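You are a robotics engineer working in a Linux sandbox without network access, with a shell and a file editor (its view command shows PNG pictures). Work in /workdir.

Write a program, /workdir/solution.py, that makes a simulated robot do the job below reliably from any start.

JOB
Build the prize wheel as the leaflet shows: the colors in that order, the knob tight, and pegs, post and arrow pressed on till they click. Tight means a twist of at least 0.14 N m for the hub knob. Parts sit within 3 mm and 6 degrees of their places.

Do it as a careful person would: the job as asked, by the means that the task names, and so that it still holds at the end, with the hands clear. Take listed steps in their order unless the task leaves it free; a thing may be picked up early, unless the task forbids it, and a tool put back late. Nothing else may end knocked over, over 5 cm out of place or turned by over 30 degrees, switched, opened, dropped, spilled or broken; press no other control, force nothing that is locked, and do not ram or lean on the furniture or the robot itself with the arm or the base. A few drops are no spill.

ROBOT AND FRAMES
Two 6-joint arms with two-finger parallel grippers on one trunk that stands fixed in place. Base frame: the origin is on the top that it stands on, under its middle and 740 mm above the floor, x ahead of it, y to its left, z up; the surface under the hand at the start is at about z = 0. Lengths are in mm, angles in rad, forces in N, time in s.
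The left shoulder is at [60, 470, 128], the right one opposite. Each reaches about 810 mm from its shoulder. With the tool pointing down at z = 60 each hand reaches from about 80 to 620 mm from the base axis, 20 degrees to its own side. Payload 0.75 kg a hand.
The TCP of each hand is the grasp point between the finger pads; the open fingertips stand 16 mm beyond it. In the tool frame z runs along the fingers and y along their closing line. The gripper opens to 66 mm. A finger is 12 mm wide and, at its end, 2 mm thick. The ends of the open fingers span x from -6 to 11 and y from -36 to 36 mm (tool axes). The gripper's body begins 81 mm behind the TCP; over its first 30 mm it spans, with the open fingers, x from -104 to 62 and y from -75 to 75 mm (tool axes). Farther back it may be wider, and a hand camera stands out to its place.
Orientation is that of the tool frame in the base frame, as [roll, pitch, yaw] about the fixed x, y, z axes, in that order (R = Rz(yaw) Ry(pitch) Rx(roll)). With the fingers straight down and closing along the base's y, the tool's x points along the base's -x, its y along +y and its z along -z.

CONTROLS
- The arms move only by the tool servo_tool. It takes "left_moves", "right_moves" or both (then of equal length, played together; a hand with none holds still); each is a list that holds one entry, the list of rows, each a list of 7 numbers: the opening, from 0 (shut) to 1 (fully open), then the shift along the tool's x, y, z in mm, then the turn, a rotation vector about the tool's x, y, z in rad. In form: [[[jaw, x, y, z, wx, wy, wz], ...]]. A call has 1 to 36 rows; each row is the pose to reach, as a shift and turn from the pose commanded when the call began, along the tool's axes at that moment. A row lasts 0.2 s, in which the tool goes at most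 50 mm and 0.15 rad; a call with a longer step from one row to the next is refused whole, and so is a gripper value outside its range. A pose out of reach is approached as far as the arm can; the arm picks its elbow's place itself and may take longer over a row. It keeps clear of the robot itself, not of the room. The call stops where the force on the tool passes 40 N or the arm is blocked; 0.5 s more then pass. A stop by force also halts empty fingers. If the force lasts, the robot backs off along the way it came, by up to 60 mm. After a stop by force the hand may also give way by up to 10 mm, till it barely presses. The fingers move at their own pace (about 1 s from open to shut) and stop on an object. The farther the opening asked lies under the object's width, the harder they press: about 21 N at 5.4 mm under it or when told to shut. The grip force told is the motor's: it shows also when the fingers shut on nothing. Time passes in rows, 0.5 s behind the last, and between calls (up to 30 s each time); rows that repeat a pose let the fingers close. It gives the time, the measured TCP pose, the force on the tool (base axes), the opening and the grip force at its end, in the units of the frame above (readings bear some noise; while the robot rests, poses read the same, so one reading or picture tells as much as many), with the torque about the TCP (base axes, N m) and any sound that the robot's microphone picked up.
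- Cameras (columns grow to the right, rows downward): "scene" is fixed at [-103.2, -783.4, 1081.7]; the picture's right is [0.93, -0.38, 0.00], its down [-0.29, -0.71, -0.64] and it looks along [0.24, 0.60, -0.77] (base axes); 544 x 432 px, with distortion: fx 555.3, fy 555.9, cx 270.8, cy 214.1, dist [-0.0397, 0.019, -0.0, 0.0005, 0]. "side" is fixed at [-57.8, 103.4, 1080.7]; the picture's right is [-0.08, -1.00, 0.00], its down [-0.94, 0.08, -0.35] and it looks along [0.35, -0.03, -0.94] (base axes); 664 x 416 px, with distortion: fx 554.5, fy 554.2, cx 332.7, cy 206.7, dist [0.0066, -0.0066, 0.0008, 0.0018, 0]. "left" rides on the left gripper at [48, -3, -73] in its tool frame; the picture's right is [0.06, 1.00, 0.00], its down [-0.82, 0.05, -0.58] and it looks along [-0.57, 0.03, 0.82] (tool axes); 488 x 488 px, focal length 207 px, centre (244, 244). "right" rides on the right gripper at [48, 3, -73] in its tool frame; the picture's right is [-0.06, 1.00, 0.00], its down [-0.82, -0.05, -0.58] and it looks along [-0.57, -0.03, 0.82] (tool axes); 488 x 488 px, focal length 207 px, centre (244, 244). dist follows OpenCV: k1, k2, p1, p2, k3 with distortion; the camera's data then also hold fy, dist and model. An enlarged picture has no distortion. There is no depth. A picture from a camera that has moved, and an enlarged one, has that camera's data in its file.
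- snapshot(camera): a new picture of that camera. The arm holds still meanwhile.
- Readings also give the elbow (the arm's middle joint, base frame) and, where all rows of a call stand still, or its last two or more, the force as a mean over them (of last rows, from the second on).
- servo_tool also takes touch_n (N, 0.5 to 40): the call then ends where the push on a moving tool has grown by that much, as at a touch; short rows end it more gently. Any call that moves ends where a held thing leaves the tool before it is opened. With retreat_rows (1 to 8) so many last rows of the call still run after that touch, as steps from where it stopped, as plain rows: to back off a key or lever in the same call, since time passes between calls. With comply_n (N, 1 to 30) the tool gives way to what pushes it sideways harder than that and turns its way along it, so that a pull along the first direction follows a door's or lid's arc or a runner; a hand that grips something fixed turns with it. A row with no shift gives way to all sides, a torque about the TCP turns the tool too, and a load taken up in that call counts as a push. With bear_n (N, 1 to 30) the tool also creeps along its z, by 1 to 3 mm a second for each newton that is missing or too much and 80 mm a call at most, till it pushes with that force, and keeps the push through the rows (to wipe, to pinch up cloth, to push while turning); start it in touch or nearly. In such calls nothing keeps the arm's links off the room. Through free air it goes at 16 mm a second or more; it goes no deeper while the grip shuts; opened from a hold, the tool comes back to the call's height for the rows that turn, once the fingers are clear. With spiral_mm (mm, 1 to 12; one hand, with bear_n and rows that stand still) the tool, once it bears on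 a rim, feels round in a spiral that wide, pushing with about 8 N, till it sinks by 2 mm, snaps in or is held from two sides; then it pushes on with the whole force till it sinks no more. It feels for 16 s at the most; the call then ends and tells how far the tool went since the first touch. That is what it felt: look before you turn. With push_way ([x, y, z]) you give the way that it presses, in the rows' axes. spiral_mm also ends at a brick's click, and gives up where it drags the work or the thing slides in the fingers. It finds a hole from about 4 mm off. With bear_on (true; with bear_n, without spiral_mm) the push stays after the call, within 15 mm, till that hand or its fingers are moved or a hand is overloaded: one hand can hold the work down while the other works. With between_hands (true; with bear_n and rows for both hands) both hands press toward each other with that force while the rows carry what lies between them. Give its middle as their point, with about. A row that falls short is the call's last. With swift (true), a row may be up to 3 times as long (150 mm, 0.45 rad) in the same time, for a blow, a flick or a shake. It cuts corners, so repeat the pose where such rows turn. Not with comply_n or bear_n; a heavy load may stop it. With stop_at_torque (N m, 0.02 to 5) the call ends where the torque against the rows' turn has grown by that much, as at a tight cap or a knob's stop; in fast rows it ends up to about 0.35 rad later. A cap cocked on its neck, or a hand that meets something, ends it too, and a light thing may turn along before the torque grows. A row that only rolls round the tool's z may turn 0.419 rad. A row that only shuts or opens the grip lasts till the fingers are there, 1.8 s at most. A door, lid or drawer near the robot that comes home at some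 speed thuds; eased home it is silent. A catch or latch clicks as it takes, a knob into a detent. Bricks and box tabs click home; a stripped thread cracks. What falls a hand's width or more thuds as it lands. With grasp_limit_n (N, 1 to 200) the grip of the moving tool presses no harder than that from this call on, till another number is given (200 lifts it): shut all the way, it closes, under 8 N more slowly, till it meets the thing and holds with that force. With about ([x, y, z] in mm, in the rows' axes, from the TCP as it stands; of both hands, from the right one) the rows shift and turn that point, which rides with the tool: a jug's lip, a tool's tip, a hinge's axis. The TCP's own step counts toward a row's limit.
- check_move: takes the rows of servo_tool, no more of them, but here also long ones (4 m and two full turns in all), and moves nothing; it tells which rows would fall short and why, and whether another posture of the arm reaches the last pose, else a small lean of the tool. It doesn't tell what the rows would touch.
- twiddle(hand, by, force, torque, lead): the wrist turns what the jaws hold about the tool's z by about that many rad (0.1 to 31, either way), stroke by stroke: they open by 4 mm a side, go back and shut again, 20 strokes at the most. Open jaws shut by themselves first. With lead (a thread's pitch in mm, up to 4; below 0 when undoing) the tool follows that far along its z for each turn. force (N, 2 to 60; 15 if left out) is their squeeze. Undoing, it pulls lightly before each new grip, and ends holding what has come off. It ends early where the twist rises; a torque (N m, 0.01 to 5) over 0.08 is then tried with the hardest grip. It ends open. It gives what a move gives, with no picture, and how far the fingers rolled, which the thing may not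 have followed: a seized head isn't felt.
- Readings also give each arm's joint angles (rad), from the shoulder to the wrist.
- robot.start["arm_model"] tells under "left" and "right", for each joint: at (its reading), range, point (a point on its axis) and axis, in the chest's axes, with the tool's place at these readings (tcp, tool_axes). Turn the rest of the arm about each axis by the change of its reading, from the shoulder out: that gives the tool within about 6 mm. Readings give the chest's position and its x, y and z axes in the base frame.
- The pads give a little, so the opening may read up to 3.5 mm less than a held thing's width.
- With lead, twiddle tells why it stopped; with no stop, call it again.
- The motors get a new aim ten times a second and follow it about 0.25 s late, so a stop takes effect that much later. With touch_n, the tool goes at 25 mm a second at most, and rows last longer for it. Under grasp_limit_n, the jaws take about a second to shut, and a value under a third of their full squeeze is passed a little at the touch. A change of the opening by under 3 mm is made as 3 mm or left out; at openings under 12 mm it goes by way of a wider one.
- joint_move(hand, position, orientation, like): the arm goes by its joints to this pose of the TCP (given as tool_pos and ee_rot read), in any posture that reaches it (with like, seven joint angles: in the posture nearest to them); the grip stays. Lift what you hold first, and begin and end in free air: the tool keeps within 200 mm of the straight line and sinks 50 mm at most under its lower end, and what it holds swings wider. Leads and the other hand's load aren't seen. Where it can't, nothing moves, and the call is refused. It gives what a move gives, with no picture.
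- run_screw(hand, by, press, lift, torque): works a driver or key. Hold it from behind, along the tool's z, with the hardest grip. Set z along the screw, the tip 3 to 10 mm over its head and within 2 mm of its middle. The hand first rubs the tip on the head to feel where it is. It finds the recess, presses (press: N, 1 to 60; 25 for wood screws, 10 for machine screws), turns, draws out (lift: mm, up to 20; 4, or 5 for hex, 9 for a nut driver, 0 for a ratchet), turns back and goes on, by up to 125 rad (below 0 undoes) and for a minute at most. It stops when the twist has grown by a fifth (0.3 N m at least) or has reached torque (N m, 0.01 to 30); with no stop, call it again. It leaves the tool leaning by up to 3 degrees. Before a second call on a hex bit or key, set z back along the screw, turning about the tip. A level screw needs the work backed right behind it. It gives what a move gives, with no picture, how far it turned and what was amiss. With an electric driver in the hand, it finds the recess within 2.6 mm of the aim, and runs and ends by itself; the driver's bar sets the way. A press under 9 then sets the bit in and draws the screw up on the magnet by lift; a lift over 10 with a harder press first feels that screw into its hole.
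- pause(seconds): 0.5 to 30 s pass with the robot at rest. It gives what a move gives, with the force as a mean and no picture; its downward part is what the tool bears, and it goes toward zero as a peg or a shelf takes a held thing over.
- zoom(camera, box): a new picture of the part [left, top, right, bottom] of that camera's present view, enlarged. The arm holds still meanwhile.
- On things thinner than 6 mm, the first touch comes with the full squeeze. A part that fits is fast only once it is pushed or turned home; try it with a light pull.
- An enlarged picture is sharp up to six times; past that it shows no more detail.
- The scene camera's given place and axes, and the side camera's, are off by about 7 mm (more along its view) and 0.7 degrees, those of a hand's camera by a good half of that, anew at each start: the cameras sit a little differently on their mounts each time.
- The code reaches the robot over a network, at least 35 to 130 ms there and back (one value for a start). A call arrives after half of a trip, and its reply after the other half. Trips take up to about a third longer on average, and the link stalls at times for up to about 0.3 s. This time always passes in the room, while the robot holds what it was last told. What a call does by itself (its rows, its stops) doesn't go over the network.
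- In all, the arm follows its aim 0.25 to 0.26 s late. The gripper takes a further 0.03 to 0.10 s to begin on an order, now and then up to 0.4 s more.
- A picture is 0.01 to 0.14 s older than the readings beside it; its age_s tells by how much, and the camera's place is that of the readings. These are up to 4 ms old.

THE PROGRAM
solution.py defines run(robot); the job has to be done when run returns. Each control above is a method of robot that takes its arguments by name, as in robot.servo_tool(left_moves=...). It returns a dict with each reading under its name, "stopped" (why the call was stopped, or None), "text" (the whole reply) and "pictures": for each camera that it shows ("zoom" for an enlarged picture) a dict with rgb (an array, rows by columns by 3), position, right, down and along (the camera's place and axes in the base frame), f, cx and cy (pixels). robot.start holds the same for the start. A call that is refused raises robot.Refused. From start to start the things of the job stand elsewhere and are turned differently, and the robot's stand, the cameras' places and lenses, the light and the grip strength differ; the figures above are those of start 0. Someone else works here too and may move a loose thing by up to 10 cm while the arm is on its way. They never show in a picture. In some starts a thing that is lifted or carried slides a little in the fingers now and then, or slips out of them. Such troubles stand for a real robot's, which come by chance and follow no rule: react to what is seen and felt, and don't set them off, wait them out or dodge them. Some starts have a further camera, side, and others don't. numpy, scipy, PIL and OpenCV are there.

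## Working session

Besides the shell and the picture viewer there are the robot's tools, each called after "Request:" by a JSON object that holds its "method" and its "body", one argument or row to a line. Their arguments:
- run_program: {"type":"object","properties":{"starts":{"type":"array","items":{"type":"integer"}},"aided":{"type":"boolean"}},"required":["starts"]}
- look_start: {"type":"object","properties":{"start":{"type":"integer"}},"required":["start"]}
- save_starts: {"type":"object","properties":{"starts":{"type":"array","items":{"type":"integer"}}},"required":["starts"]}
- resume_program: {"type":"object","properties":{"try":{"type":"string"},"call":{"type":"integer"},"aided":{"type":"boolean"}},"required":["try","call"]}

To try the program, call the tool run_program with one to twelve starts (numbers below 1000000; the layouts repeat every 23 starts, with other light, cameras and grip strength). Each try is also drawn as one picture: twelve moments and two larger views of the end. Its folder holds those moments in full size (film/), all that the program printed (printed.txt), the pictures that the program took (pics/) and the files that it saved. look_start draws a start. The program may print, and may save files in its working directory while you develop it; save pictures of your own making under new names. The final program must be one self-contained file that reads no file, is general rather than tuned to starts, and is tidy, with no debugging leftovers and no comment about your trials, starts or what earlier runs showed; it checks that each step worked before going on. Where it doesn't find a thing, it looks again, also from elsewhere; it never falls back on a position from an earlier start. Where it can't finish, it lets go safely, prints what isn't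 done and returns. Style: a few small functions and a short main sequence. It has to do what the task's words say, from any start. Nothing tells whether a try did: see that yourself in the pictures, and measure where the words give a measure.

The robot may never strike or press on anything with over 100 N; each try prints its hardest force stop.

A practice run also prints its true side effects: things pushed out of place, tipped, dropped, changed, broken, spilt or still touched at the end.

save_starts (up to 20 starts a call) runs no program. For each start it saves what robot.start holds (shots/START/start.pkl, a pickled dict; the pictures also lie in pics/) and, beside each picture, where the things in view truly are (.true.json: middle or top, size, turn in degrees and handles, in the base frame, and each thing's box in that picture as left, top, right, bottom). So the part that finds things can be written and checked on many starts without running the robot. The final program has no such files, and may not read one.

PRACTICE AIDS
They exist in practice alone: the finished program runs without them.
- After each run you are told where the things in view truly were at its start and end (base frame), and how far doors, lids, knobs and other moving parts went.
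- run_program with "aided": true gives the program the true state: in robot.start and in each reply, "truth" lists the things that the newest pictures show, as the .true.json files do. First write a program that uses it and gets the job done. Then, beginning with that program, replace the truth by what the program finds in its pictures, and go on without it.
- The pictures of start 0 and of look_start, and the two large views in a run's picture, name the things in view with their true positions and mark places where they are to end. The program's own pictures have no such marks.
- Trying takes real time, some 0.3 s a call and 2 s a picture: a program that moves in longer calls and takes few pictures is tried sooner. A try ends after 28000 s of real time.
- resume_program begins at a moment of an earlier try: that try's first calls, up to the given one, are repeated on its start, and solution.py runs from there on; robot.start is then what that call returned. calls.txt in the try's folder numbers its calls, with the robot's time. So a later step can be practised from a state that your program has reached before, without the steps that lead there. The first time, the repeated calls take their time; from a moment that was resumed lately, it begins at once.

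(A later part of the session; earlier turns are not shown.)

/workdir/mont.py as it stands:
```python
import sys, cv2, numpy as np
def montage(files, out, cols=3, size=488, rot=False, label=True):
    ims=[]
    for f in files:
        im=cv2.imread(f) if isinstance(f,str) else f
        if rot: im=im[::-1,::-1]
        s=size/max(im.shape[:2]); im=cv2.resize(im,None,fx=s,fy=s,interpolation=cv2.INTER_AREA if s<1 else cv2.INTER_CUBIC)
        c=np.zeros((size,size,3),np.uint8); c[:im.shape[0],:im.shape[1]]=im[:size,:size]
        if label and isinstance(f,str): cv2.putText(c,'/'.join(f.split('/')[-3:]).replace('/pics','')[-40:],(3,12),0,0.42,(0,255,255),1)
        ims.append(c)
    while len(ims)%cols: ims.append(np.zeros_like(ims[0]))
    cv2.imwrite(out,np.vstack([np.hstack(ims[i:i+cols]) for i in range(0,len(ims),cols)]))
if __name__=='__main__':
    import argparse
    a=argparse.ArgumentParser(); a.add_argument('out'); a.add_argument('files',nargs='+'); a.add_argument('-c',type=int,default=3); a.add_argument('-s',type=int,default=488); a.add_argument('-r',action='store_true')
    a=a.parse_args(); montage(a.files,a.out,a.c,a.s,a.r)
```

View /workdir/tmp/a.png

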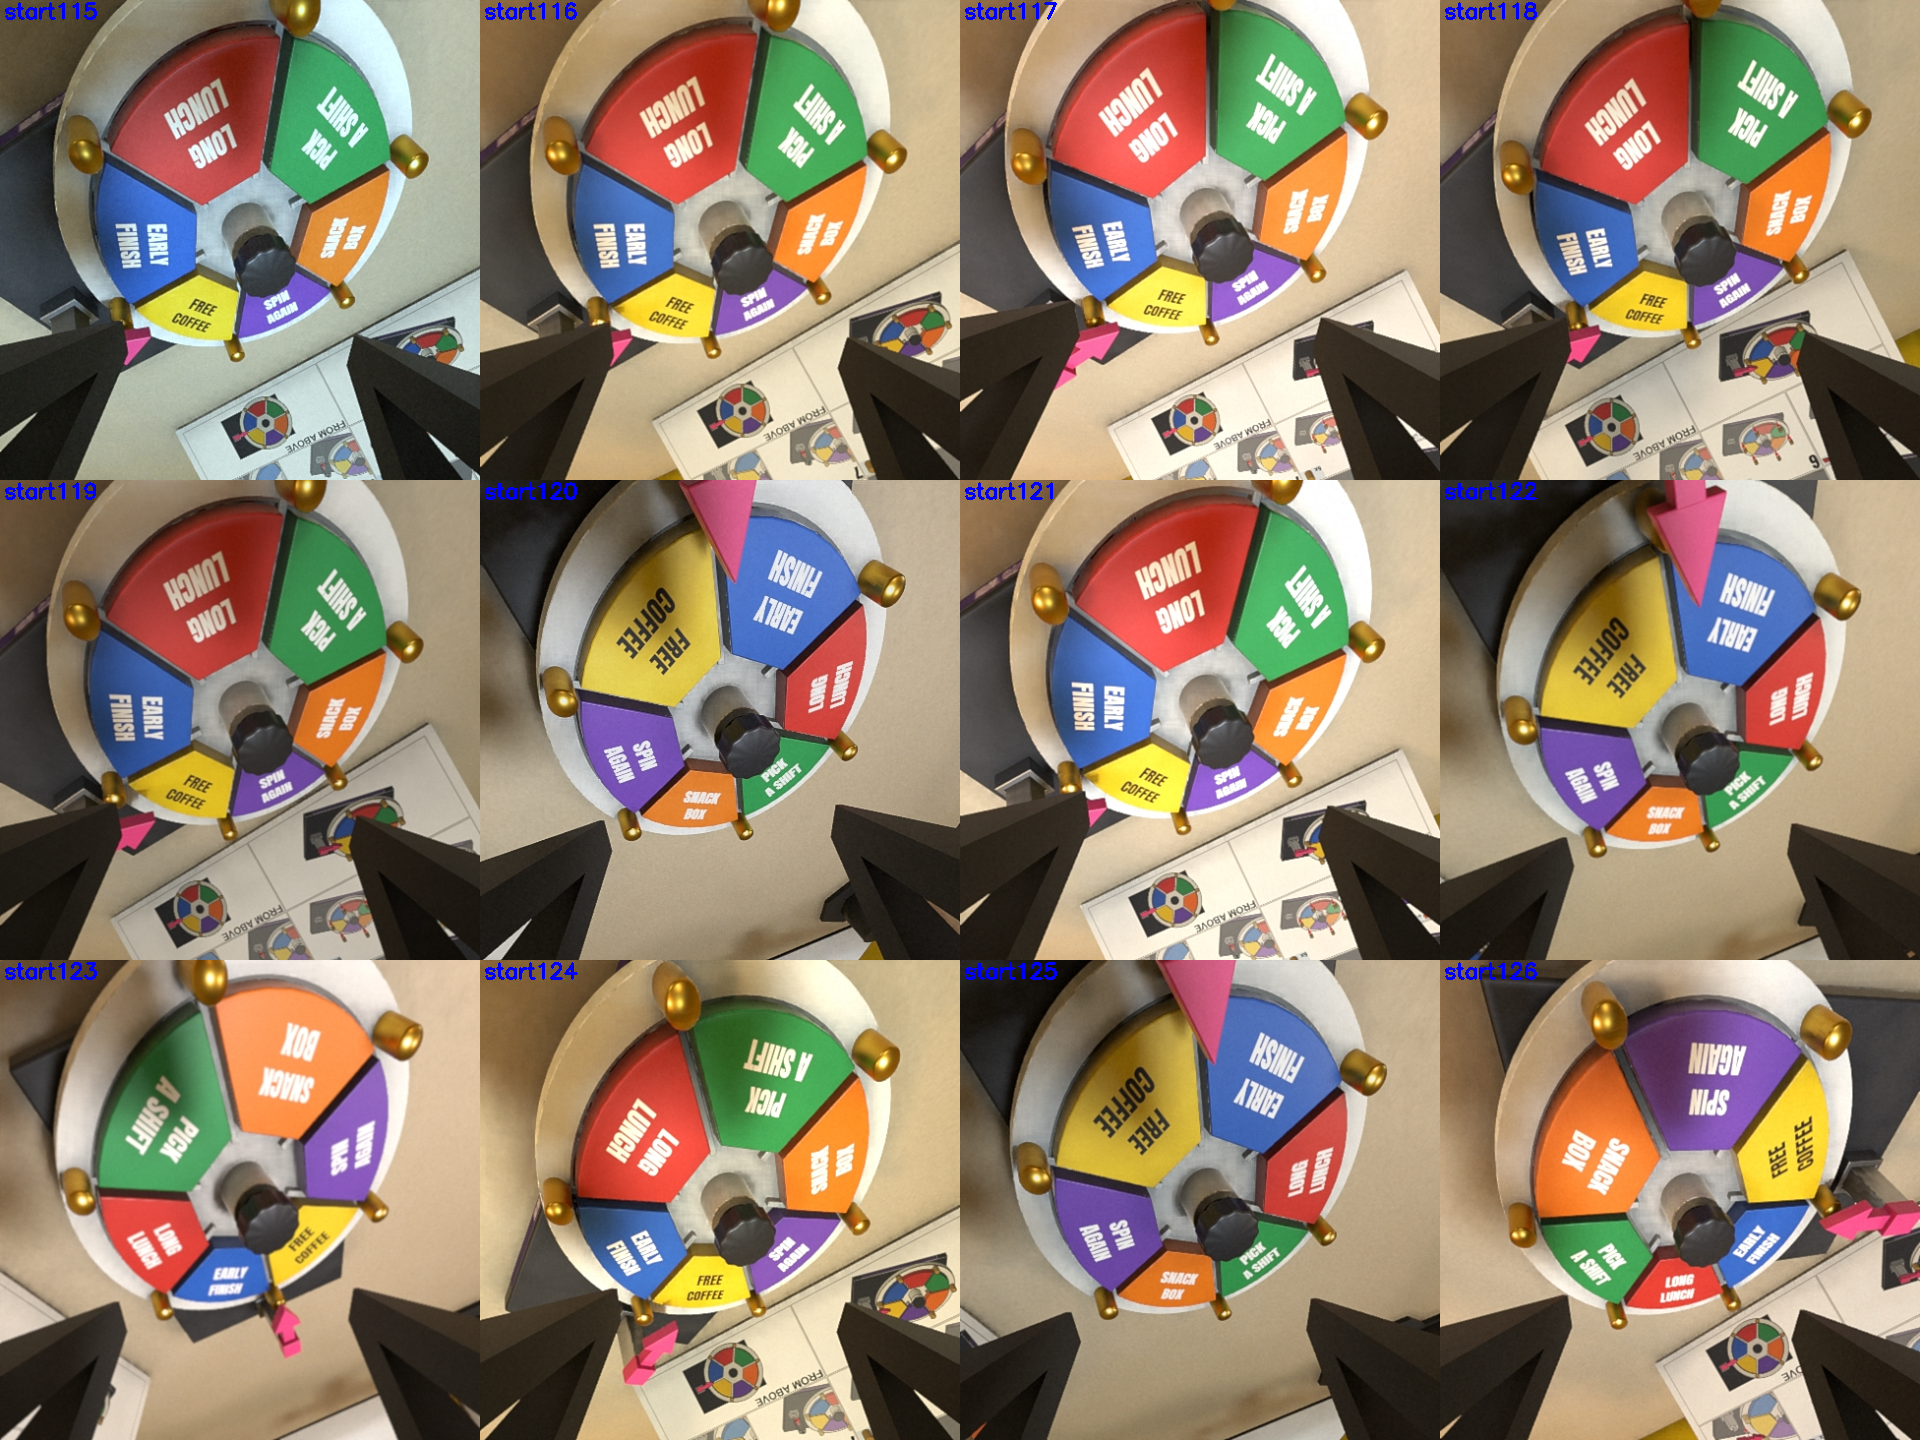

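```bash
cd /workdir && awk 'length>140 {print NR": "length": "$0}' solution.py; grep -n "^\s*#\|  # " solution.py | grep -v -- "-----" | cut -c1-160; sed -n 1,30p solution.py; cmp solution.py bak/solution_055.py && echo same
```

```text
1600: 145:         return sum(min(hue_gap(hue, wedge.hue) + 40 * (saturation < 0.3), 40) for wedge in wedges for hue, saturation, _ in [tint(views, wedge)])
226:# of the parts that are nearly round: their round outline, and the angle after which the rest repeats
721:# how a kind lies on the table, the usual way first: its pose, the height of its outline, the period of its turn, a step of that
1096:# how far above its seat a part first meets what it goes on, and how far the fingers open beyond it to let go
1099:# how far the fingers open beyond a part to take it, and how far they may slide down one that is pressed home
1102:# the cost of setting a part down on its way
1771:# how far to shift a part sideways, in turn, when it does not go in
1773:# the hardest push on a part that clicks home; beyond it a peg would slide in the fingers
1859:# the wrist's torque when the knob is tight, with a margin for the joint's friction
"""Builds the prize wheel: bearing, disc, knob, wedges, pegs, post and arrow, in the leaflet's order."""
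import itertools

import cv2
import numpy as np
from scipy import ndimage, optimize
from scipy.spatial.transform import Rotation

# ---------------------------------------------------------------- poses (4 x 4 matrices, mm and rad)

X, Y, Z = np.eye(3)


class Trouble(Exception):
    """A step did not work out. With a way, it would help to slide the wheel along it."""

    def __init__(self, text, way=None):
        super().__init__(text)
        self.way = way


def pose(place=(0, 0, 0), turn=(0, 0, 0)):
    out = np.eye(4)
    out[:3, :3] = cv2.Rodrigues(np.array(turn, float))[0]
    out[:3, 3] = place
    return out


def inv(t):
    return np.linalg.inv(t)
same
```

Request:
{"method": "run_program", "body": {
  "starts": [127,128,129,130,131,132,133,134,135,136,137]
}}

```text
start 127: the program ran to its end; ended at 1782 s after 966 calls; force stops 0; side effects: none; picture: runs/056_start127/film.png
truly, at the start (base frame, mm): wheel base middle [340.0, -53.0, 37.0], turned -90.0 degrees; thrust bearing middle [203.0, -63.0, 6.0], turned -33.0 degrees; prize wheel disc middle [401.0, 262.0, 15.0], turned 164.0 degrees; red wedge middle [177.0, -376.0, 7.0], turned 80.0 degrees; blue wedge middle [460.0, -245.0, 7.0], turned 124.0 degrees; yellow wedge middle [80.0, -128.0, 7.0], turned 90.0 degrees; purple wedge middle [419.0, -399.0, 7.0], turned 78.0 degrees; orange wedge middle [320.0, -248.0, 7.0], turned 96.0 degrees; green wedge middle [329.0, -433.0, 7.0], turned -92.0 degrees; wheel peg middle [134.0, -32.0, 7.0], turned 31.0 degrees; wheel peg middle [203.0, -192.0, 7.0], turned 177.0 degrees; wheel peg middle [510.0, -49.0, 7.0], turned -138.0 degrees; wheel peg middle [351.0, -332.0, 7.0], turned 56.0 degrees; wheel peg middle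 [201.0, 15.0, 7.0], turned 45.0 degrees; wheel peg middle [229.0, 225.0, 7.0], turned -137.0 degrees; hub knob middle [52.0, 197.0, 11.0], turned -59.0 degrees
truly, at the end (base frame, mm): wheel base middle [340.0, -53.0, 37.0], turned -90.0 degrees; thrust bearing middle [340.0, -15.0, 24.0], turned -54.0 degrees; prize wheel disc middle [340.0, -15.0, 45.0], turned 94.0 degrees; red wedge middle [281.0, -20.0, 44.0], turned -86.0 degrees; blue wedge middle [314.0, -68.0, 44.0], turned -26.0 degrees; yellow wedge middle [373.0, -64.0, 44.0], turned 34.0 degrees; purple wedge middle [399.0, -11.0, 44.0], turned 94.0 degrees; orange wedge middle [365.0, 38.0, 44.0], turned 154.0 degrees; green wedge middle [307.0, 33.0, 44.0], turned -146.0 degrees; wheel peg middle [333.0, 79.0, 53.0], turned 45.0 degrees; wheel peg middle [425.0, -56.0, 53.0], turned -32.0 degrees; wheel peg middle [347.0, -109.0, 53.0], turned -58.0 degrees; wheel peg middle [255.0, 26.0, 53.0], turned 155.0 degrees; wheel peg middle [262.0, -68.0, 53.0], turned 168.0 degrees; wheel peg middle [418.0, 38.0, 53.0], turned 65.0 degrees; hub knob middle [340.0, -15.0, 72.0], turned -19.0 degrees

start 128: the program ran to its end; ended at 2039 s after 1196 calls; force stops 0; side effects: none; picture: runs/056_start128/film.png
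truly, at the start (base frame, mm): wheel base middle [314.0, -12.0, 37.0], turned -90.0 degrees; thrust bearing middle [502.0, -75.0, 6.0], turned -67.0 degrees; prize wheel disc middle [371.0, 242.0, 15.0], turned -85.0 degrees; red wedge middle [274.0, -413.0, 7.0], turned 43.0 degrees; blue wedge middle [355.0, -239.0, 7.0], turned 69.0 degrees; yellow wedge middle [244.0, -217.0, 7.0], turned 74.0 degrees; purple wedge middle [608.0, -308.0, 7.0], turned 0.0 degrees; orange wedge middle [425.0, -484.0, 7.0], turned 174.0 degrees; green wedge middle [48.0, -107.0, 7.0], turned -159.0 degrees; wheel peg middle [81.0, 253.0, 7.0], turned 53.0 degrees; wheel peg middle [147.0, 157.0, 7.0], turned -4.0 degrees; wheel peg middle [98.0, -225.0, 7.0], turned 144.0 degrees; wheel peg middle [194.0, -112.0, 7.0], turned 94.0 degrees; wheel peg middle [452.0, -218.0, 7.0], turned -150.0 degrees; wheel peg middle [164.0, 87.0, 7.0], turned -66.0 degrees; hub knob middle [173.0, 364.0, 11.0], turned 2.0 degrees
truly, at the end (base frame, mm): wheel base middle [297.0, 19.0, 37.0], turned -87.0 degrees; thrust bearing middle [295.0, 56.0, 24.0], turned -50.0 degrees; prize wheel disc middle [295.0, 56.0, 45.0], turned -87.0 degrees; red wedge middle [236.0, 53.0, 44.0], turned -87.0 degrees; blue wedge middle [269.0, 3.0, 44.0], turned -27.0 degrees; yellow wedge middle [328.0, 6.0, 44.0], turned 33.0 degrees; purple wedge middle [354.0, 60.0, 44.0], turned 93.0 degrees; orange wedge middle [322.0, 110.0, 44.0], turned 153.0 degrees; green wedge middle [263.0, 106.0, 44.0], turned -147.0 degrees; wheel peg middle [290.0, 150.0, 53.0], turned 61.0 degrees; wheel peg middle [374.0, 108.0, 53.0], turned 49.0 degrees; wheel peg middle [301.0, -38.0, 53.0], turned -56.0 degrees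; wheel peg middle [212.0, 99.0, 53.0], turned -164.0 degrees; wheel peg middle [217.0, 5.0, 53.0], turned -163.0 degrees; wheel peg middle [379.0, 14.0, 53.0], turned -71.0 degrees; hub knob middle [296.0, 56.0, 72.0], turned -27.0 degrees
trouble with the orange wedge: no hand can mount the orange wedge

start 129: the program ran to its end; ended at 2758 s after 1295 calls; force stops 0; side effects: none; picture: runs/056_start129/film.png
truly, at the start (base frame, mm): wheel base middle [317.0, 55.0, 37.0], turned -95.0 degrees; thrust bearing middle [451.0, 207.0, 6.0], turned -135.0 degrees; prize wheel disc middle [404.0, 367.0, 15.0], turned -78.0 degrees; red wedge middle [99.0, -162.0, 7.0], turned 76.0 degrees; blue wedge middle [387.0, -130.0, 7.0], turned 177.0 degrees; yellow wedge middle [545.0, -236.0, 7.0], turned -98.0 degrees; purple wedge middle [224.0, -177.0, 7.0], turned -58.0 degrees; orange wedge middle [126.0, -337.0, 7.0], turned 128.0 degrees; green wedge middle [255.0, -306.0, 7.0], turned -1.0 degrees; wheel peg middle [295.0, -182.0, 7.0], turned -98.0 degrees; wheel peg middle [144.0, 240.0, 7.0], turned 168.0 degrees; wheel peg middle [386.0, -264.0, 7.0], turned 152.0 degrees; wheel peg middle [468.0, -18.0, 7.0], turned 142.0 degrees; wheel peg middle [121.0, 60.0, 7.0], turned 149.0 degrees; wheel peg middle [367.0, -336.0, 7.0], turned 81.0 degrees; hub knob middle [41.0, 336.0, 11.0], turned -94.0 degrees
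truly, at the end (base frame, mm): wheel base middle [317.0, 55.0, 37.0], turned -95.0 degrees; thrust bearing middle [320.0, 92.0, 24.0], turned -151.0 degrees; prize wheel disc middle [320.0, 92.0, 45.0], turned -102.0 degrees; red wedge middle [261.0, 104.0, 44.0], turned -102.0 degrees; blue wedge middle [280.0, 47.0, 44.0], turned -41.0 degrees; yellow wedge middle [338.0, 36.0, 44.0], turned 18.0 degrees; purple wedge middle [378.0, 80.0, 44.0], turned 78.0 degrees; orange wedge middle [359.0, 136.0, 44.0], turned 138.0 degrees; green wedge middle [301.0, 149.0, 44.0], turned -162.0 degrees; wheel peg middle [295.0, -182.0, 7.0], turned -98.0 degrees; wheel peg middle [144.0, 240.0, 7.0], turned 168.0 degrees; wheel peg middle [386.0, -264.0, 7.0], turned 152.0 degrees; wheel peg middle [468.0, -18.0, 7.0], turned 142.0 degrees; wheel peg middle [121.0, 60.0, 7.0], turned 149.0 degrees; wheel peg middle [367.0, -336.0, 7.0], turned 81.0 degrees; hub knob middle [320.0, 92.0, 72.0], turned -20.0 degrees
trouble with the green wedge: the green wedge is not on its seat
trouble with the green wedge: the green wedge is not on its seat
trouble with the green wedge: no hand gets at the green wedge
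trouble with the green wedge: no hand gets at the green wedge
trouble with the green wedge: the green wedge is not on its seat
trouble with the green wedge: the green wedge is not on its seat
trouble with the green wedge: the green wedge is not on its seat
trouble with the green wedge: the green wedge is not on its seat
not done: 1 x wedge
not done: 6 x peg
not done: 1 x post
not done: 1 x arrow

start 130: the program ran to its end; ended at 1727 s after 1041 calls; force stops 0; side effects: none; picture: runs/056_start130/film.png
truly, at the start (base frame, mm): wheel base middle [316.0, -72.0, 37.0], turned -82.0 degrees; thrust bearing middle [189.0, 148.0, 6.0], turned 46.0 degrees; prize wheel disc middle [443.0, 368.0, 15.0], turned -121.0 degrees; red wedge middle [241.0, -474.0, 7.0], turned 130.0 degrees; blue wedge middle [492.0, -26.0, 7.0], turned 90.0 degrees; yellow wedge middle [66.0, -235.0, 7.0], turned -3.0 degrees; purple wedge middle [570.0, -406.0, 7.0], turned 138.0 degrees; orange wedge middle [419.0, -293.0, 7.0], turned -114.0 degrees; green wedge middle [424.0, -505.0, 7.0], turned -86.0 degrees; wheel peg middle [454.0, -110.0, 7.0], turned 23.0 degrees; wheel peg middle [167.0, -147.0, 7.0], turned 78.0 degrees; wheel peg middle [442.0, 89.0, 7.0], turned -102.0 degrees; wheel peg middle [283.0, 152.0, 7.0], turned 178.0 degrees; wheel peg middle [358.0, -387.0, 7.0], turned -29.0 degrees; wheel peg middle [471.0, -181.0, 7.0], turned 166.0 degrees; hub knob middle [140.0, 363.0, 11.0], turned 115.0 degrees
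truly, at the end (base frame, mm): wheel base middle [316.0, -72.0, 37.0], turned -82.0 degrees; thrust bearing middle [310.0, -35.0, 24.0], turned 103.0 degrees; prize wheel disc middle [310.0, -35.0, 45.0], turned -140.0 degrees; red wedge middle [252.0, -45.0, 44.0], turned -80.0 degrees; blue wedge middle [289.0, -91.0, 44.0], turned -20.0 degrees; yellow wedge middle [348.0, -81.0, 44.0], turned 40.0 degrees; purple wedge middle [369.0, -25.0, 44.0], turned 100.0 degrees; orange wedge middle [331.0, 20.0, 44.0], turned 160.0 degrees; green wedge middle [272.0, 11.0, 44.0], turned -140.0 degrees; wheel peg middle [398.0, -68.0, 53.0], turned -37.0 degrees; wheel peg middle [383.0, 25.0, 53.0], turned 73.0 degrees; wheel peg middle [295.0, 58.0, 53.0], turned 85.0 degrees; wheel peg middle [222.0, -2.0, 53.0], turned 146.0 degrees; wheel peg middle [238.0, -95.0, 53.0], turned -172.0 degrees; wheel peg middle [326.0, -128.0, 53.0], turned -51.0 degrees; hub knob middle [310.0, -35.0, 72.0], turned 57.0 degrees

start 131: the program ran to its end; ended at 2023 s after 1229 calls; force stops 0; side effects: none; picture: runs/056_start131/film.png
truly, at the start (base frame, mm): wheel base middle [314.0, 58.0, 37.0], turned -94.0 degrees; thrust bearing middle [77.0, 215.0, 6.0], turned 108.0 degrees; prize wheel disc middle [411.0, 327.0, 15.0], turned 174.0 degrees; red wedge middle [131.0, -356.0, 7.0], turned -11.0 degrees; blue wedge middle [539.0, -293.0, 7.0], turned 7.0 degrees; yellow wedge middle [161.0, -144.0, 7.0], turned 92.0 degrees; purple wedge middle [334.0, -392.0, 7.0], turned 51.0 degrees; orange wedge middle [470.0, -157.0, 7.0], turned -45.0 degrees; green wedge middle [315.0, -141.0, 7.0], turned 12.0 degrees; wheel peg middle [236.0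, -115.0, 7.0], turned -134.0 degrees; wheel peg middle [436.0, 23.0, 7.0], turned 117.0 degrees; wheel peg middle [187.0, 96.0, 7.0], turned -142.0 degrees; wheel peg middle [87.0, -212.0, 7.0], turned 144.0 degrees; wheel peg middle [107.0, -272.0, 7.0], turned -121.0 degrees; wheel peg middle [83.0, 129.0, 7.0], turned -13.0 degrees; hub knob middle [207.0, 302.0, 11.0], turned -125.0 degrees
truly, at the end (base frame, mm): wheel base middle [314.0, 58.0, 37.0], turned -94.0 degrees; thrust bearing middle [317.0, 96.0, 24.0], turned 140.0 degrees; prize wheel disc middle [317.0, 96.0, 45.0], turned 140.0 degrees; red wedge middle [259.0, 106.0, 44.0], turned -100.0 degrees; blue wedge middle [279.0, 50.0, 44.0], turned -40.0 degrees; yellow wedge middle [338.0, 40.0, 44.0], turned 20.0 degrees; purple wedge middle [375.0, 86.0, 44.0], turned 80.0 degrees; orange wedge middle [355.0, 142.0, 44.0], turned 140.0 degrees; green wedge middle [296.0, 152.0, 44.0], turned -160.0 degrees; wheel peg middle [389.0, 35.0, 53.0], turned -70.0 degrees; wheel peg middle [229.0, 64.0, 53.0], turned -176.0 degrees; wheel peg middle [333.0, 188.0, 53.0], turned 55.0 degrees; wheel peg middle [301.0, 3.0, 53.0], turned -52.0 degrees; wheel peg middle [405.0, 128.0, 53.0], turned 19.0 degrees; wheel peg middle [245.0, 156.0, 53.0], turned 148.0 degrees; hub knob middle [317.0, 96.0, 72.0], turned -152.0 degrees
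trouble with the peg: the peg does not click

start 132: the program ran to its end; ended at 1788 s after 1078 calls; force stops 0; side effects: none; picture: runs/056_start132/film.png
truly, at the start (base frame, mm): wheel base middle [353.0, -27.0, 37.0], turned -172.0 degrees; thrust bearing middle [113.0, 294.0, 6.0], turned -39.0 degrees; prize wheel disc middle [415.0, 256.0, 15.0], turned -94.0 degrees; red wedge middle [123.0, -340.0, 7.0], turned -178.0 degrees; blue wedge middle [421.0, -337.0, 7.0], turned 160.0 degrees; yellow wedge middle [329.0, -220.0, 7.0], turned 112.0 degrees; purple wedge middle [296.0, -362.0, 7.0], turned -90.0 degrees; orange wedge middle [79.0, -107.0, 7.0], turned -164.0 degrees; green wedge middle [513.0, -436.0, 7.0], turned 13.0 degrees; wheel peg middle [94.0, 67.0, 7.0], turned -139.0 degrees; wheel peg middle [259.0, -176.0, 7.0], turned 99.0 degrees; wheel peg middle [343.0, 121.0, 7.0], turned 178.0 degrees; wheel peg middle [187.0, -231.0, 7.0], turned -168.0 degrees; wheel peg middle [103.0, -12.0, 7.0], turned -94.0 degrees; wheel peg middle [182.0, -185.0, 7.0], turned -101.0 degrees; hub knob middle [168.0, 4.0, 11.0], turned 41.0 degrees
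truly, at the end (base frame, mm): wheel base middle [353.0, -27.0, 37.0], turned -172.0 degrees; thrust bearing middle [390.0, -22.0, 24.0], turned 179.0 degrees; prize wheel disc middle [390.0, -22.0, 45.0], turned -173.0 degrees; red wedge middle [382.0, 37.0, 44.0], turned -173.0 degrees; blue wedge middle [335.0, 1.0, 44.0], turned -113.0 degrees; yellow wedge middle [342.0, -58.0, 44.0], turned -53.0 degrees; purple wedge middle [396.0, -81.0, 44.0], turned 7.0 degrees; orange wedge middle [444.0, -46.0, 44.0], turned 67.0 degrees; green wedge middle [437.0, 13.0, 44.0], turned 127.0 degrees; wheel peg middle [296.0, -33.0, 53.0], turned 172.0 degrees; wheel peg middle [426.0, 64.0, 53.0], turned 95.0 degrees; wheel peg middle [353.0, -109.0, 53.0], turned -101.0 degrees; wheel peg middle [446.0, -97.0, 53.0], turned -39.0 degrees; wheel peg middle [333.0, 53.0, 53.0], turned 114.0 degrees; wheel peg middle [483.0, -11.0, 53.0], turned 80.0 degrees; hub knob middle [390.0, -22.0, 72.0], turned 17.0 degrees

start 133: the program ran to its end; ended at 1716 s after 975 calls; force stops 0; side effects: none; picture: runs/056_start133/film.png
truly, at the start (base frame, mm): wheel base middle [340.0, -53.0, 37.0], turned -90.0 degrees; thrust bearing middle [492.0, 68.0, 6.0], turned -116.0 degrees; prize wheel disc middle [469.0, 319.0, 15.0], turned -147.0 degrees; red wedge middle [201.0, -454.0, 7.0], turned 107.0 degrees; blue wedge middle [351.0, -308.0, 7.0], turned -95.0 degrees; yellow wedge middle [53.0, -148.0, 7.0], turned 152.0 degrees; purple wedge middle [535.0, -424.0, 7.0], turned 60.0 degrees; orange wedge middle [191.0, 18.0, 7.0], turned 69.0 degrees; green wedge middle [321.0, -505.0, 7.0], turned -128.0 degrees; wheel peg middle [470.0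, -94.0, 7.0], turned -82.0 degrees; wheel peg middle [48.0, 272.0, 7.0], turned 143.0 degrees; wheel peg middle [447.0, -210.0, 7.0], turned -157.0 degrees; wheel peg middle [186.0, 170.0, 7.0], turned 123.0 degrees; wheel peg middle [300.0, 169.0, 7.0], turned -3.0 degrees; wheel peg middle [514.0, -312.0, 7.0], turned -170.0 degrees; hub knob middle [243.0, 135.0, 11.0], turned -35.0 degrees
truly, at the end (base frame, mm): wheel base middle [340.0, -53.0, 37.0], turned -90.0 degrees; thrust bearing middle [340.0, -15.0, 24.0], turned -126.0 degrees; prize wheel disc middle [340.0, -15.0, 45.0], turned -150.0 degrees; red wedge middle [280.0, -15.0, 44.0], turned -90.0 degrees; blue wedge middle [310.0, -67.0, 44.0], turned -30.0 degrees; yellow wedge middle [369.0, -67.0, 44.0], turned 30.0 degrees; purple wedge middle [400.0, -15.0, 44.0], turned 90.0 degrees; orange wedge middle [370.0, 37.0, 44.0], turned 150.0 degrees; green wedge middle [309.0, 36.0, 44.0], turned -150.0 degrees; wheel peg middle [340.0, -109.0, 53.0], turned -72.0 degrees; wheel peg middle [259.0, -62.0, 53.0], turned -164.0 degrees; wheel peg middle [258.0, 32.0, 53.0], turned 148.0 degrees; wheel peg middle [421.0, 32.0, 53.0], turned 60.0 degrees; wheel peg middle [340.0, 79.0, 53.0], turned 75.0 degrees; wheel peg middle [421.0, -62.0, 53.0], turned -61.0 degrees; hub knob middle [340.0, -15.0, 72.0], turned -30.0 degrees
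trouble with the arrow: the base is not where it was

start 134: the program ran to its end; ended at 2305 s after 1259 calls; force stops 0; side effects: none; picture: runs/056_start134/film.png
truly, at the start (base frame, mm): wheel base middle [344.0, -30.0, 37.0], turned -178.0 degrees; thrust bearing middle [341.0, 486.0, 6.0], turned -79.0 degrees; prize wheel disc middle [352.0, 277.0, 15.0], turned -84.0 degrees; red wedge middle [167.0, -348.0, 7.0], turned -150.0 degrees; blue wedge middle [357.0, -184.0, 7.0], turned -163.0 degrees; yellow wedge middle [95.0, -112.0, 7.0], turned -115.0 degrees; purple wedge middle [507.0, -201.0, 7.0], turned 49.0 degrees; orange wedge middle [5.0, -108.0, 7.0], turned -84.0 degrees; green wedge middle [215.0, -220.0, 7.0], turned -108.0 degrees; wheel peg middle [9.0, 316.0, 7.0], turned 48.0 degrees; wheel peg middle [181.0, 153.0, 7.0], turned 83.0 degrees; wheel peg middle [418.0, 97.0, 7.0], turned 53.0 degrees; wheel peg middle [177.0, -28.0, 7.0], turned 102.0 degrees; wheel peg middle [219.0, 102.0, 7.0], turned -2.0 degrees; wheel peg middle [-36.0, -242.0, 7.0], turned -130.0 degrees; hub knob middle [159.0, 204.0, 11.0], turned 31.0 degrees
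truly, at the end (base frame, mm): wheel base middle [321.0, -55.0, 37.0], turned 178.0 degrees; thrust bearing middle [358.0, -56.0, 24.0], turned 140.0 degrees; prize wheel disc middle [358.0, -56.0, 45.0], turned -64.0 degrees; red wedge middle [362.0, 4.0, 44.0], turned 176.0 degrees; blue wedge middle [308.0, -23.0, 44.0], turned -124.0 degrees; yellow wedge middle [305.0, -82.0, 44.0], turned -64.0 degrees; purple wedge middle [354.0, -115.0, 44.0], turned -4.0 degrees; orange wedge middle [407.0, -89.0, 44.0], turned 57.0 degrees; green wedge middle [411.0, -29.0, 44.0], turned 116.0 degrees; wheel peg middle [410.0, 22.0, 53.0], turned 98.0 degrees; wheel peg middle [264.0, -50.0, 53.0], turned -176.0 degrees; wheel peg middle [316.0, 28.0, 53.0], turned 92.0 degrees; wheel peg middle [399.0, -141.0, 53.0], turned -50.0 degrees; wheel peg middle [451.0, -62.0, 53.0], turned -77.0 degrees; wheel peg middle [305.0, -135.0, 53.0], turned -92.0 degrees; hub knob middle [358.0, -56.0, 72.0], turned -18.0 degrees
trouble with the peg: the peg does not click
trouble with the peg: no hand can mount the peg
trouble with the peg: no hand can mount the peg

start 135: the program ran to its end; ended at 2076 s after 1198 calls; force stops 0; side effects: none; picture: runs/056_start135/film.png
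truly, at the start (base frame, mm): wheel base middle [413.0, 41.0, 37.0], turned -99.0 degrees; thrust bearing middle [149.0, 137.0, 6.0], turned 7.0 degrees; prize wheel disc middle [426.0, 392.0, 15.0], turned -83.0 degrees; red wedge middle [252.0, -278.0, 7.0], turned -152.0 degrees; blue wedge middle [561.0, -312.0, 7.0], turned 78.0 degrees; yellow wedge middle [255.0, -148.0, 7.0], turned -87.0 degrees; purple wedge middle [390.0, -256.0, 7.0], turned 65.0 degrees; orange wedge middle [45.0, -179.0, 7.0], turned -156.0 degrees; green wedge middle [442.0, -368.0, 7.0], turned 2.0 degrees; wheel peg middle [317.0, -134.0, 7.0], turned -78.0 degrees; wheel peg middle [275.0, 73.0, 7.0], turned -44.0 degrees; wheel peg middle [254.0, 431.0, 7.0], turned 34.0 degrees; wheel peg middle [70.0, 145.0, 7.0], turned 82.0 degrees; wheel peg middle [100.0, 7.0, 7.0], turned -64.0 degrees; wheel peg middle [258.0, 178.0, 7.0], turned 19.0 degrees; hub knob middle [264.0, 509.0, 11.0], turned 26.0 degrees
truly, at the end (base frame, mm): wheel base middle [391.0, 64.0, 37.0], turned -93.0 degrees; thrust bearing middle [393.0, 101.0, 24.0], turned 37.0 degrees; prize wheel disc middle [393.0, 101.0, 45.0], turned -98.0 degrees; red wedge middle [334.0, 109.0, 44.0], turned -98.0 degrees; blue wedge middle [356.0, 54.0, 44.0], turned -39.0 degrees; yellow wedge middle [415.0, 45.0, 44.0], turned 22.0 degrees; purple wedge middle [452.0, 92.0, 44.0], turned 82.0 degrees; orange wedge middle [430.0, 148.0, 44.0], turned 142.0 degrees; green wedge middle [371.0, 156.0, 44.0], turned -158.0 degrees; wheel peg middle [305.0, 67.0, 53.0], turned -160.0 degrees; wheel peg middle [480.0, 136.0, 53.0], turned 96.0 degrees; wheel peg middle [319.0, 160.0, 53.0], turned 111.0 degrees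; wheel peg middle [379.0, 8.0, 53.0], turned -49.0 degrees; wheel peg middle [466.0, 43.0, 53.0], turned -63.0 degrees; wheel peg middle [407.0, 194.0, 53.0], turned 51.0 degrees; hub knob middle [393.0, 101.0, 72.0], turned -8.0 degrees
trouble with the peg: no hand can mount the peg

start 136: the program ran to its end; ended at 1976 s after 1138 calls; force stops 0; side effects: none; picture: runs/056_start136/film.png
truly, at the start (base frame, mm): wheel base middle [379.0, 76.0, 37.0], turned -52.0 degrees; thrust bearing middle [120.0, 206.0, 6.0], turned 1.0 degrees; prize wheel disc middle [502.0, 424.0, 15.0], turned -164.0 degrees; red wedge middle [455.0, -258.0, 7.0], turned -27.0 degrees; blue wedge middle [420.0, -154.0, 7.0], turned -51.0 degrees; yellow wedge middle [153.0, -72.0, 7.0], turned 170.0 degrees; purple wedge middle [198.0, -184.0, 7.0], turned -153.0 degrees; orange wedge middle [328.0, -344.0, 7.0], turned -108.0 degrees; green wedge middle [65.0, -219.0, 7.0], turned 81.0 degrees; wheel peg middle [184.0, 231.0, 7.0], turned 20.0 degrees; wheel peg middle [290.0, 381.0, 7.0], turned 27.0 degrees; wheel peg middle [322.0, 264.0, 7.0], turned -10.0 degrees; wheel peg middle [310.0, -246.0, 7.0], turned 90.0 degrees; wheel peg middle [327.0, -128.0, 7.0], turned 28.0 degrees; wheel peg middle [175.0, 166.0, 7.0], turned 114.0 degrees; hub knob middle [60.0, 284.0, 11.0], turned -62.0 degrees
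truly, at the end (base frame, mm): wheel base middle [379.0, 77.0, 37.0], turned -52.0 degrees; thrust bearing middle [356.0, 106.0, 24.0], turned 17.0 degrees; prize wheel disc middle [356.0, 106.0, 45.0], turned 129.0 degrees; red wedge middle [310.0, 69.0, 44.0], turned -51.0 degrees; blue wedge middle [366.0, 48.0, 44.0], turned 10.0 degrees; yellow wedge middle [411.0, 86.0, 44.0], turned 69.0 degrees; purple wedge middle [402.0, 144.0, 44.0], turned 129.0 degrees; orange wedge middle [346.0, 165.0, 44.0], turned -170.0 degrees; green wedge middle [300.0, 127.0, 44.0], turned -111.0 degrees; wheel peg middle [296.0, 179.0, 53.0], turned 174.0 degrees; wheel peg middle [449.0, 122.0, 53.0], turned 27.0 degrees; wheel peg middle [389.0, 194.0, 53.0], turned 73.0 degrees; wheel peg middle [263.0, 91.0, 53.0], turned -152.0 degrees; wheel peg middle [416.0, 34.0, 53.0], turned -85.0 degrees; wheel peg middle [323.0, 18.0, 53.0], turned 147.0 degrees; hub knob middle [356.0, 106.0, 72.0], turned -20.0 degrees
trouble with the disc: the left arm stopped in row 7 (left hand): the held thing left the tool; the commanded pose is now the measured one
trouble with the peg: the left arm stopped in row 9 (left hand): the held thing left the tool; the commanded pose is now the measured one
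trouble with the peg: the peg does not click

start 137: the program ran to its end; ended at 1672 s after 938 calls; force stops 0; side effects: none; picture: runs/056_start137/film.png
truly, at the start (base frame, mm): wheel base middle [300.0, 26.0, 37.0], turned -94.0 degrees; thrust bearing middle [157.0, 75.0, 6.0], turned 108.0 degrees; prize wheel disc middle [392.0, 419.0, 15.0], turned 108.0 degrees; red wedge middle [369.0, -313.0, 7.0], turned 93.0 degrees; blue wedge middle [401.0, -194.0, 7.0], turned 26.0 degrees; yellow wedge middle [81.0, -123.0, 7.0], turned 13.0 degrees; purple wedge middle [564.0, -224.0, 7.0], turned -107.0 degrees; orange wedge middle [248.0, -193.0, 7.0], turned 136.0 degrees; green wedge middle [132.0, -242.0, 7.0], turned -43.0 degrees; wheel peg middle [485.0, 105.0, 7.0], turned 104.0 degrees; wheel peg middle [488.0, -156.0, 7.0], turned -175.0 degrees; wheel peg middle [358.0, 220.0, 7.0], turned 74.0 degrees; wheel peg middle [104.0, 6.0, 7.0], turned 95.0 degrees; wheel peg middle [421.0, -116.0, 7.0], turned -115.0 degrees; wheel peg middle [449.0, 140.0, 7.0], turned 51.0 degrees; hub knob middle [275.0, 231.0, 11.0], turned -133.0 degrees
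truly, at the end (base frame, mm): wheel base middle [300.0, 26.0, 37.0], turned -94.0 degrees; thrust bearing middle [304.0, 64.0, 24.0], turned 117.0 degrees; prize wheel disc middle [303.0, 64.0, 45.0], turned 84.0 degrees; red wedge middle [245.0, 70.0, 44.0], turned -97.0 degrees; blue wedge middle [268.0, 16.0, 44.0], turned -36.0 degrees; yellow wedge middle [327.0, 9.0, 44.0], turned 24.0 degrees; purple wedge middle [363.0, 57.0, 44.0], turned 84.0 degrees; orange wedge middle [339.0, 112.0, 44.0], turned 144.0 degrees; green wedge middle [279.0, 118.0, 44.0], turned -156.0 degrees; wheel peg middle [217.0, 26.0, 53.0], turned -142.0 degrees; wheel peg middle [379.0, 8.0, 53.0], turned -54.0 degrees; wheel peg middle [228.0, 119.0, 53.0], turned 179.0 degrees; wheel peg middle [390.0, 101.0, 53.0], turned 22.0 degrees; wheel peg middle [293.0, -30.0, 53.0], turned -65.0 degrees; wheel peg middle [314.0, 157.0, 53.0], turned 65.0 degrees; hub knob middle [303.0, 63.0, 72.0], turned -154.0 degrees
```

```bash
cd /workdir && ls runs/056_start129/pics | wc -l && ls runs/056_start129/pics | grep png | awk -F_ '$1+0>400' | head -150 | tr '\n' ' '; grep -n "joint_move" runs/056_start129/calls.txt | tr '\n' ' ' | cut -c1-2500
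```

```text
690
1001_zoom.png 1003_zoom.png 1005_zoom.png 1009_zoom.png 1011_zoom.png 1018_zoom.png 1020_zoom.png 1022_zoom.png 1025_zoom.png 1027_zoom.png 1029_zoom.png 1031_zoom.png 1033_zoom.png 1036_zoom.png 1043_zoom.png 1045_zoom.png 1046_zoom.png 1048_zoom.png 1049_zoom.png 1074_zoom.png 1082_zoom.png 1084_zoom.png 1086_zoom.png 1088_zoom.png 1090_zoom.png 1092_zoom.png 1095_zoom.png 1097_zoom.png 1104_zoom.png 1106_zoom.png 1109_zoom.png 1112_zoom.png 1114_zoom.png 1116_zoom.png 1119_zoom.png 1121_zoom.png 1123_zoom.png 1130_zoom.png 1132_zoom.png 1134_zoom.png 1137_zoom.png 1139_zoom.png 1141_zoom.png 1145_zoom.png 1147_zoom.png 1149_zoom.png 1152_zoom.png 1166_zoom.png 1168_zoom.png 1169_zoom.png 1171_zoom.png 1172_zoom.png 1180_zoom.png 1188_zoom.png 1190_zoom.png 1192_zoom.png 1194_zoom.png 1196_zoom.png 1198_zoom.png 1201_zoom.png 1203_zoom.png 1206_zoom.png 1213_zoom.png 1215_zoom.png 1216_zoom.png 1218_zoom.png 1219_zoom.png 1226_zoom.png 1228_zoom.png 1230_zoom.png 1232_zoom.png 1234_zoom.png 1236_zoom.png 1238_zoom.png 1240_zoom.png 1243_zoom.png 1249_zoom.png 1251_zoom.png 1252_zoom.png 1254_zoom.png 1255_zoom.png 1266_zoom.png 1274_zoom.png 1276_zoom.png 1278_zoom.png 1281_zoom.png 1283_zoom.png 1285_zoom.png 1288_zoom.png 1290_zoom.png 1297_zoom.png 1299_zoom.png 1301_zoom.png 1304_zoom.png 1306_zoom.png 1308_zoom.png 1310_zoom.png 1312_zoom.png 1315_zoom.png 1322_zoom.png 1324_zoom.png 1325_zoom.png 1327_zoom.png 1328_zoom.png 1336_zoom.png 1345_zoom.png 1347_zoom.png 1349_zoom.png 1351_zoom.png 1353_zoom.png 1355_zoom.png 1358_zoom.png 407_zoom.png 409_zoom.png 412_zoom.png 418_zoom.png 421_zoom.png 422_zoom.png 424_zoom.png 425_zoom.png 441_zoom.png 466_zoom.png 469_zoom.png 477_zoom.png 479_zoom.png 486_zoom.png 489_zoom.png 496_zoom.png 499_zoom.png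 500_zoom.png 502_zoom.png 503_zoom.png 511_zoom.png 567_zoom.png 570_zoom.png 577_zoom.png 580_zoom.png 587_zoom.png 590_zoom.png 597_zoom.png 599_zoom.png 600_zoom.png 602_zoom.png 603_zoom.png 623_zoom.png 625_zoom.png 628_zoom.png 635_zoom.png 639_zoom.png 640_zoom.png 1:1 0.8 s joint_move 2:2 1.6 s joint_move 337:337 698.0 s joint_move 688:688 1217.2 s joint_move 691:691 1220.9 s joint_move 781:781 1475.0 s joint_move 784:784 1478.2 s joint_move 886:886 1818.3 s joint_move 889:889 1821.7 s joint_move 931:931 1925.8 s joint_move 934:934 1930.3 s joint_move 1016:1016 2106.2 s joint_move 1019:1019 2110.5 s joint_move 1120:1120 2381.3 s joint_move 1123:1123 2384.8 s joint_move 1205:1205 2548.1 s joint_move 1208:1208 2552.2 s joint_move 1274:1274 2706.7 s joint_move 1277:1277 2711.0 s joint_move 
```

View /workdir/runs/056_start129/film.png

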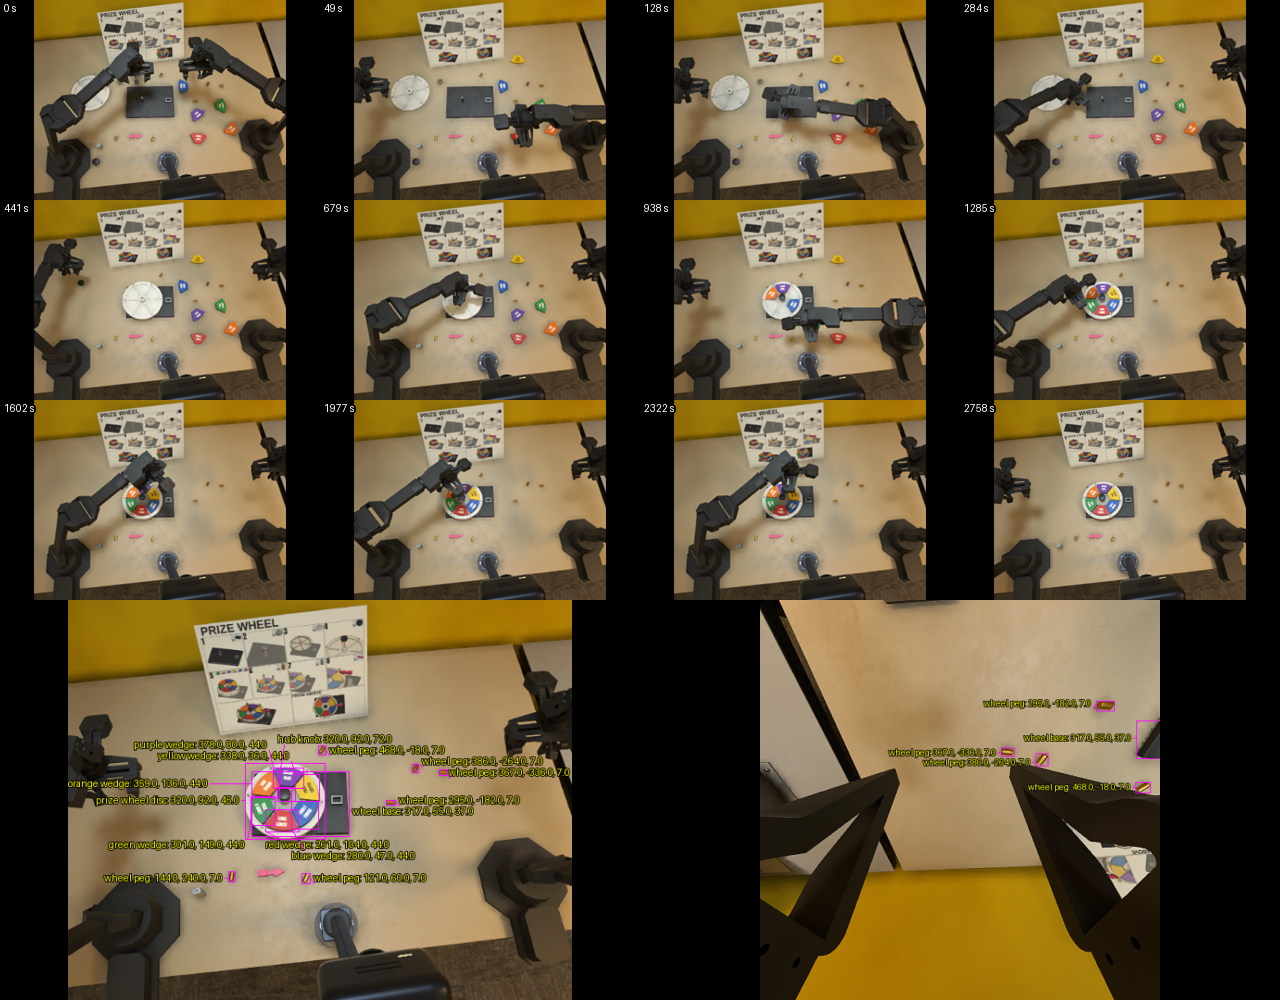

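```bash
cd /workdir && python3 - <<'E'
import cv2,glob,os,sys
from mont import montage
d='runs/056_start129/pics/'
print(sorted(int(os.path.basename(f).split('_')[0]) for f in glob.glob(d+'*zoom.png') if 620<int(os.path.basename(f).split('_')[0])<1000))
ims=[]
for c in (1315,1322,1328,1336,1345,1347,1349,1351,1353,1355,1358,1266):
    im=cv2.resize(cv2.imread(d+'%d_zoom.png'%c),(480,480)); cv2.putText(im,str(c),(4,18),0,0.7,(255,0,0),2); ims.append(im)
montage(ims,'tmp/a.png',4,480)
E
cat runs/056_start129/pics/1336_zoom.json | head -c 900; ls runs/056_start129/pics | tail -3
```

```text
[623, 625, 628, 635, 639, 640, 642, 643, 652, 655, 658, 664, 666, 667, 669, 670, 680, 683, 685, 687, 689, 691, 693, 697, 699, 701, 703, 706, 708, 711, 721, 723, 724, 726, 727, 735, 744, 746, 748, 750, 752, 754, 757, 759, 767, 769, 771, 774, 776, 778, 781, 784, 786, 793, 795, 797, 800, 802, 804, 807, 809, 812, 818, 820, 821, 823, 824, 832, 840, 842, 844, 846, 848, 850, 854, 856, 863, 865, 867, 870, 872, 874, 877, 880, 882, 889, 891, 893, 896, 898, 900, 904, 906, 908, 915, 917, 919, 922, 924, 926, 930, 941, 949, 951, 953, 955, 957, 959, 962, 964, 966, 969, 972, 975, 978, 980, 982, 984, 987, 995, 997, 999]
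{"position": [315.2, 161.9, 214.6], "right": [-0.3805, 0.923, -0.056], "down": [0.9248, 0.3794, -0.0287], "along": [-0.0053, -0.0627, -0.998], "f": 528.9, "cx": 245.3, "cy": 275.9, "age_s": 0.087}997_zoom.png
999_zoom.json
999_zoom.png
```

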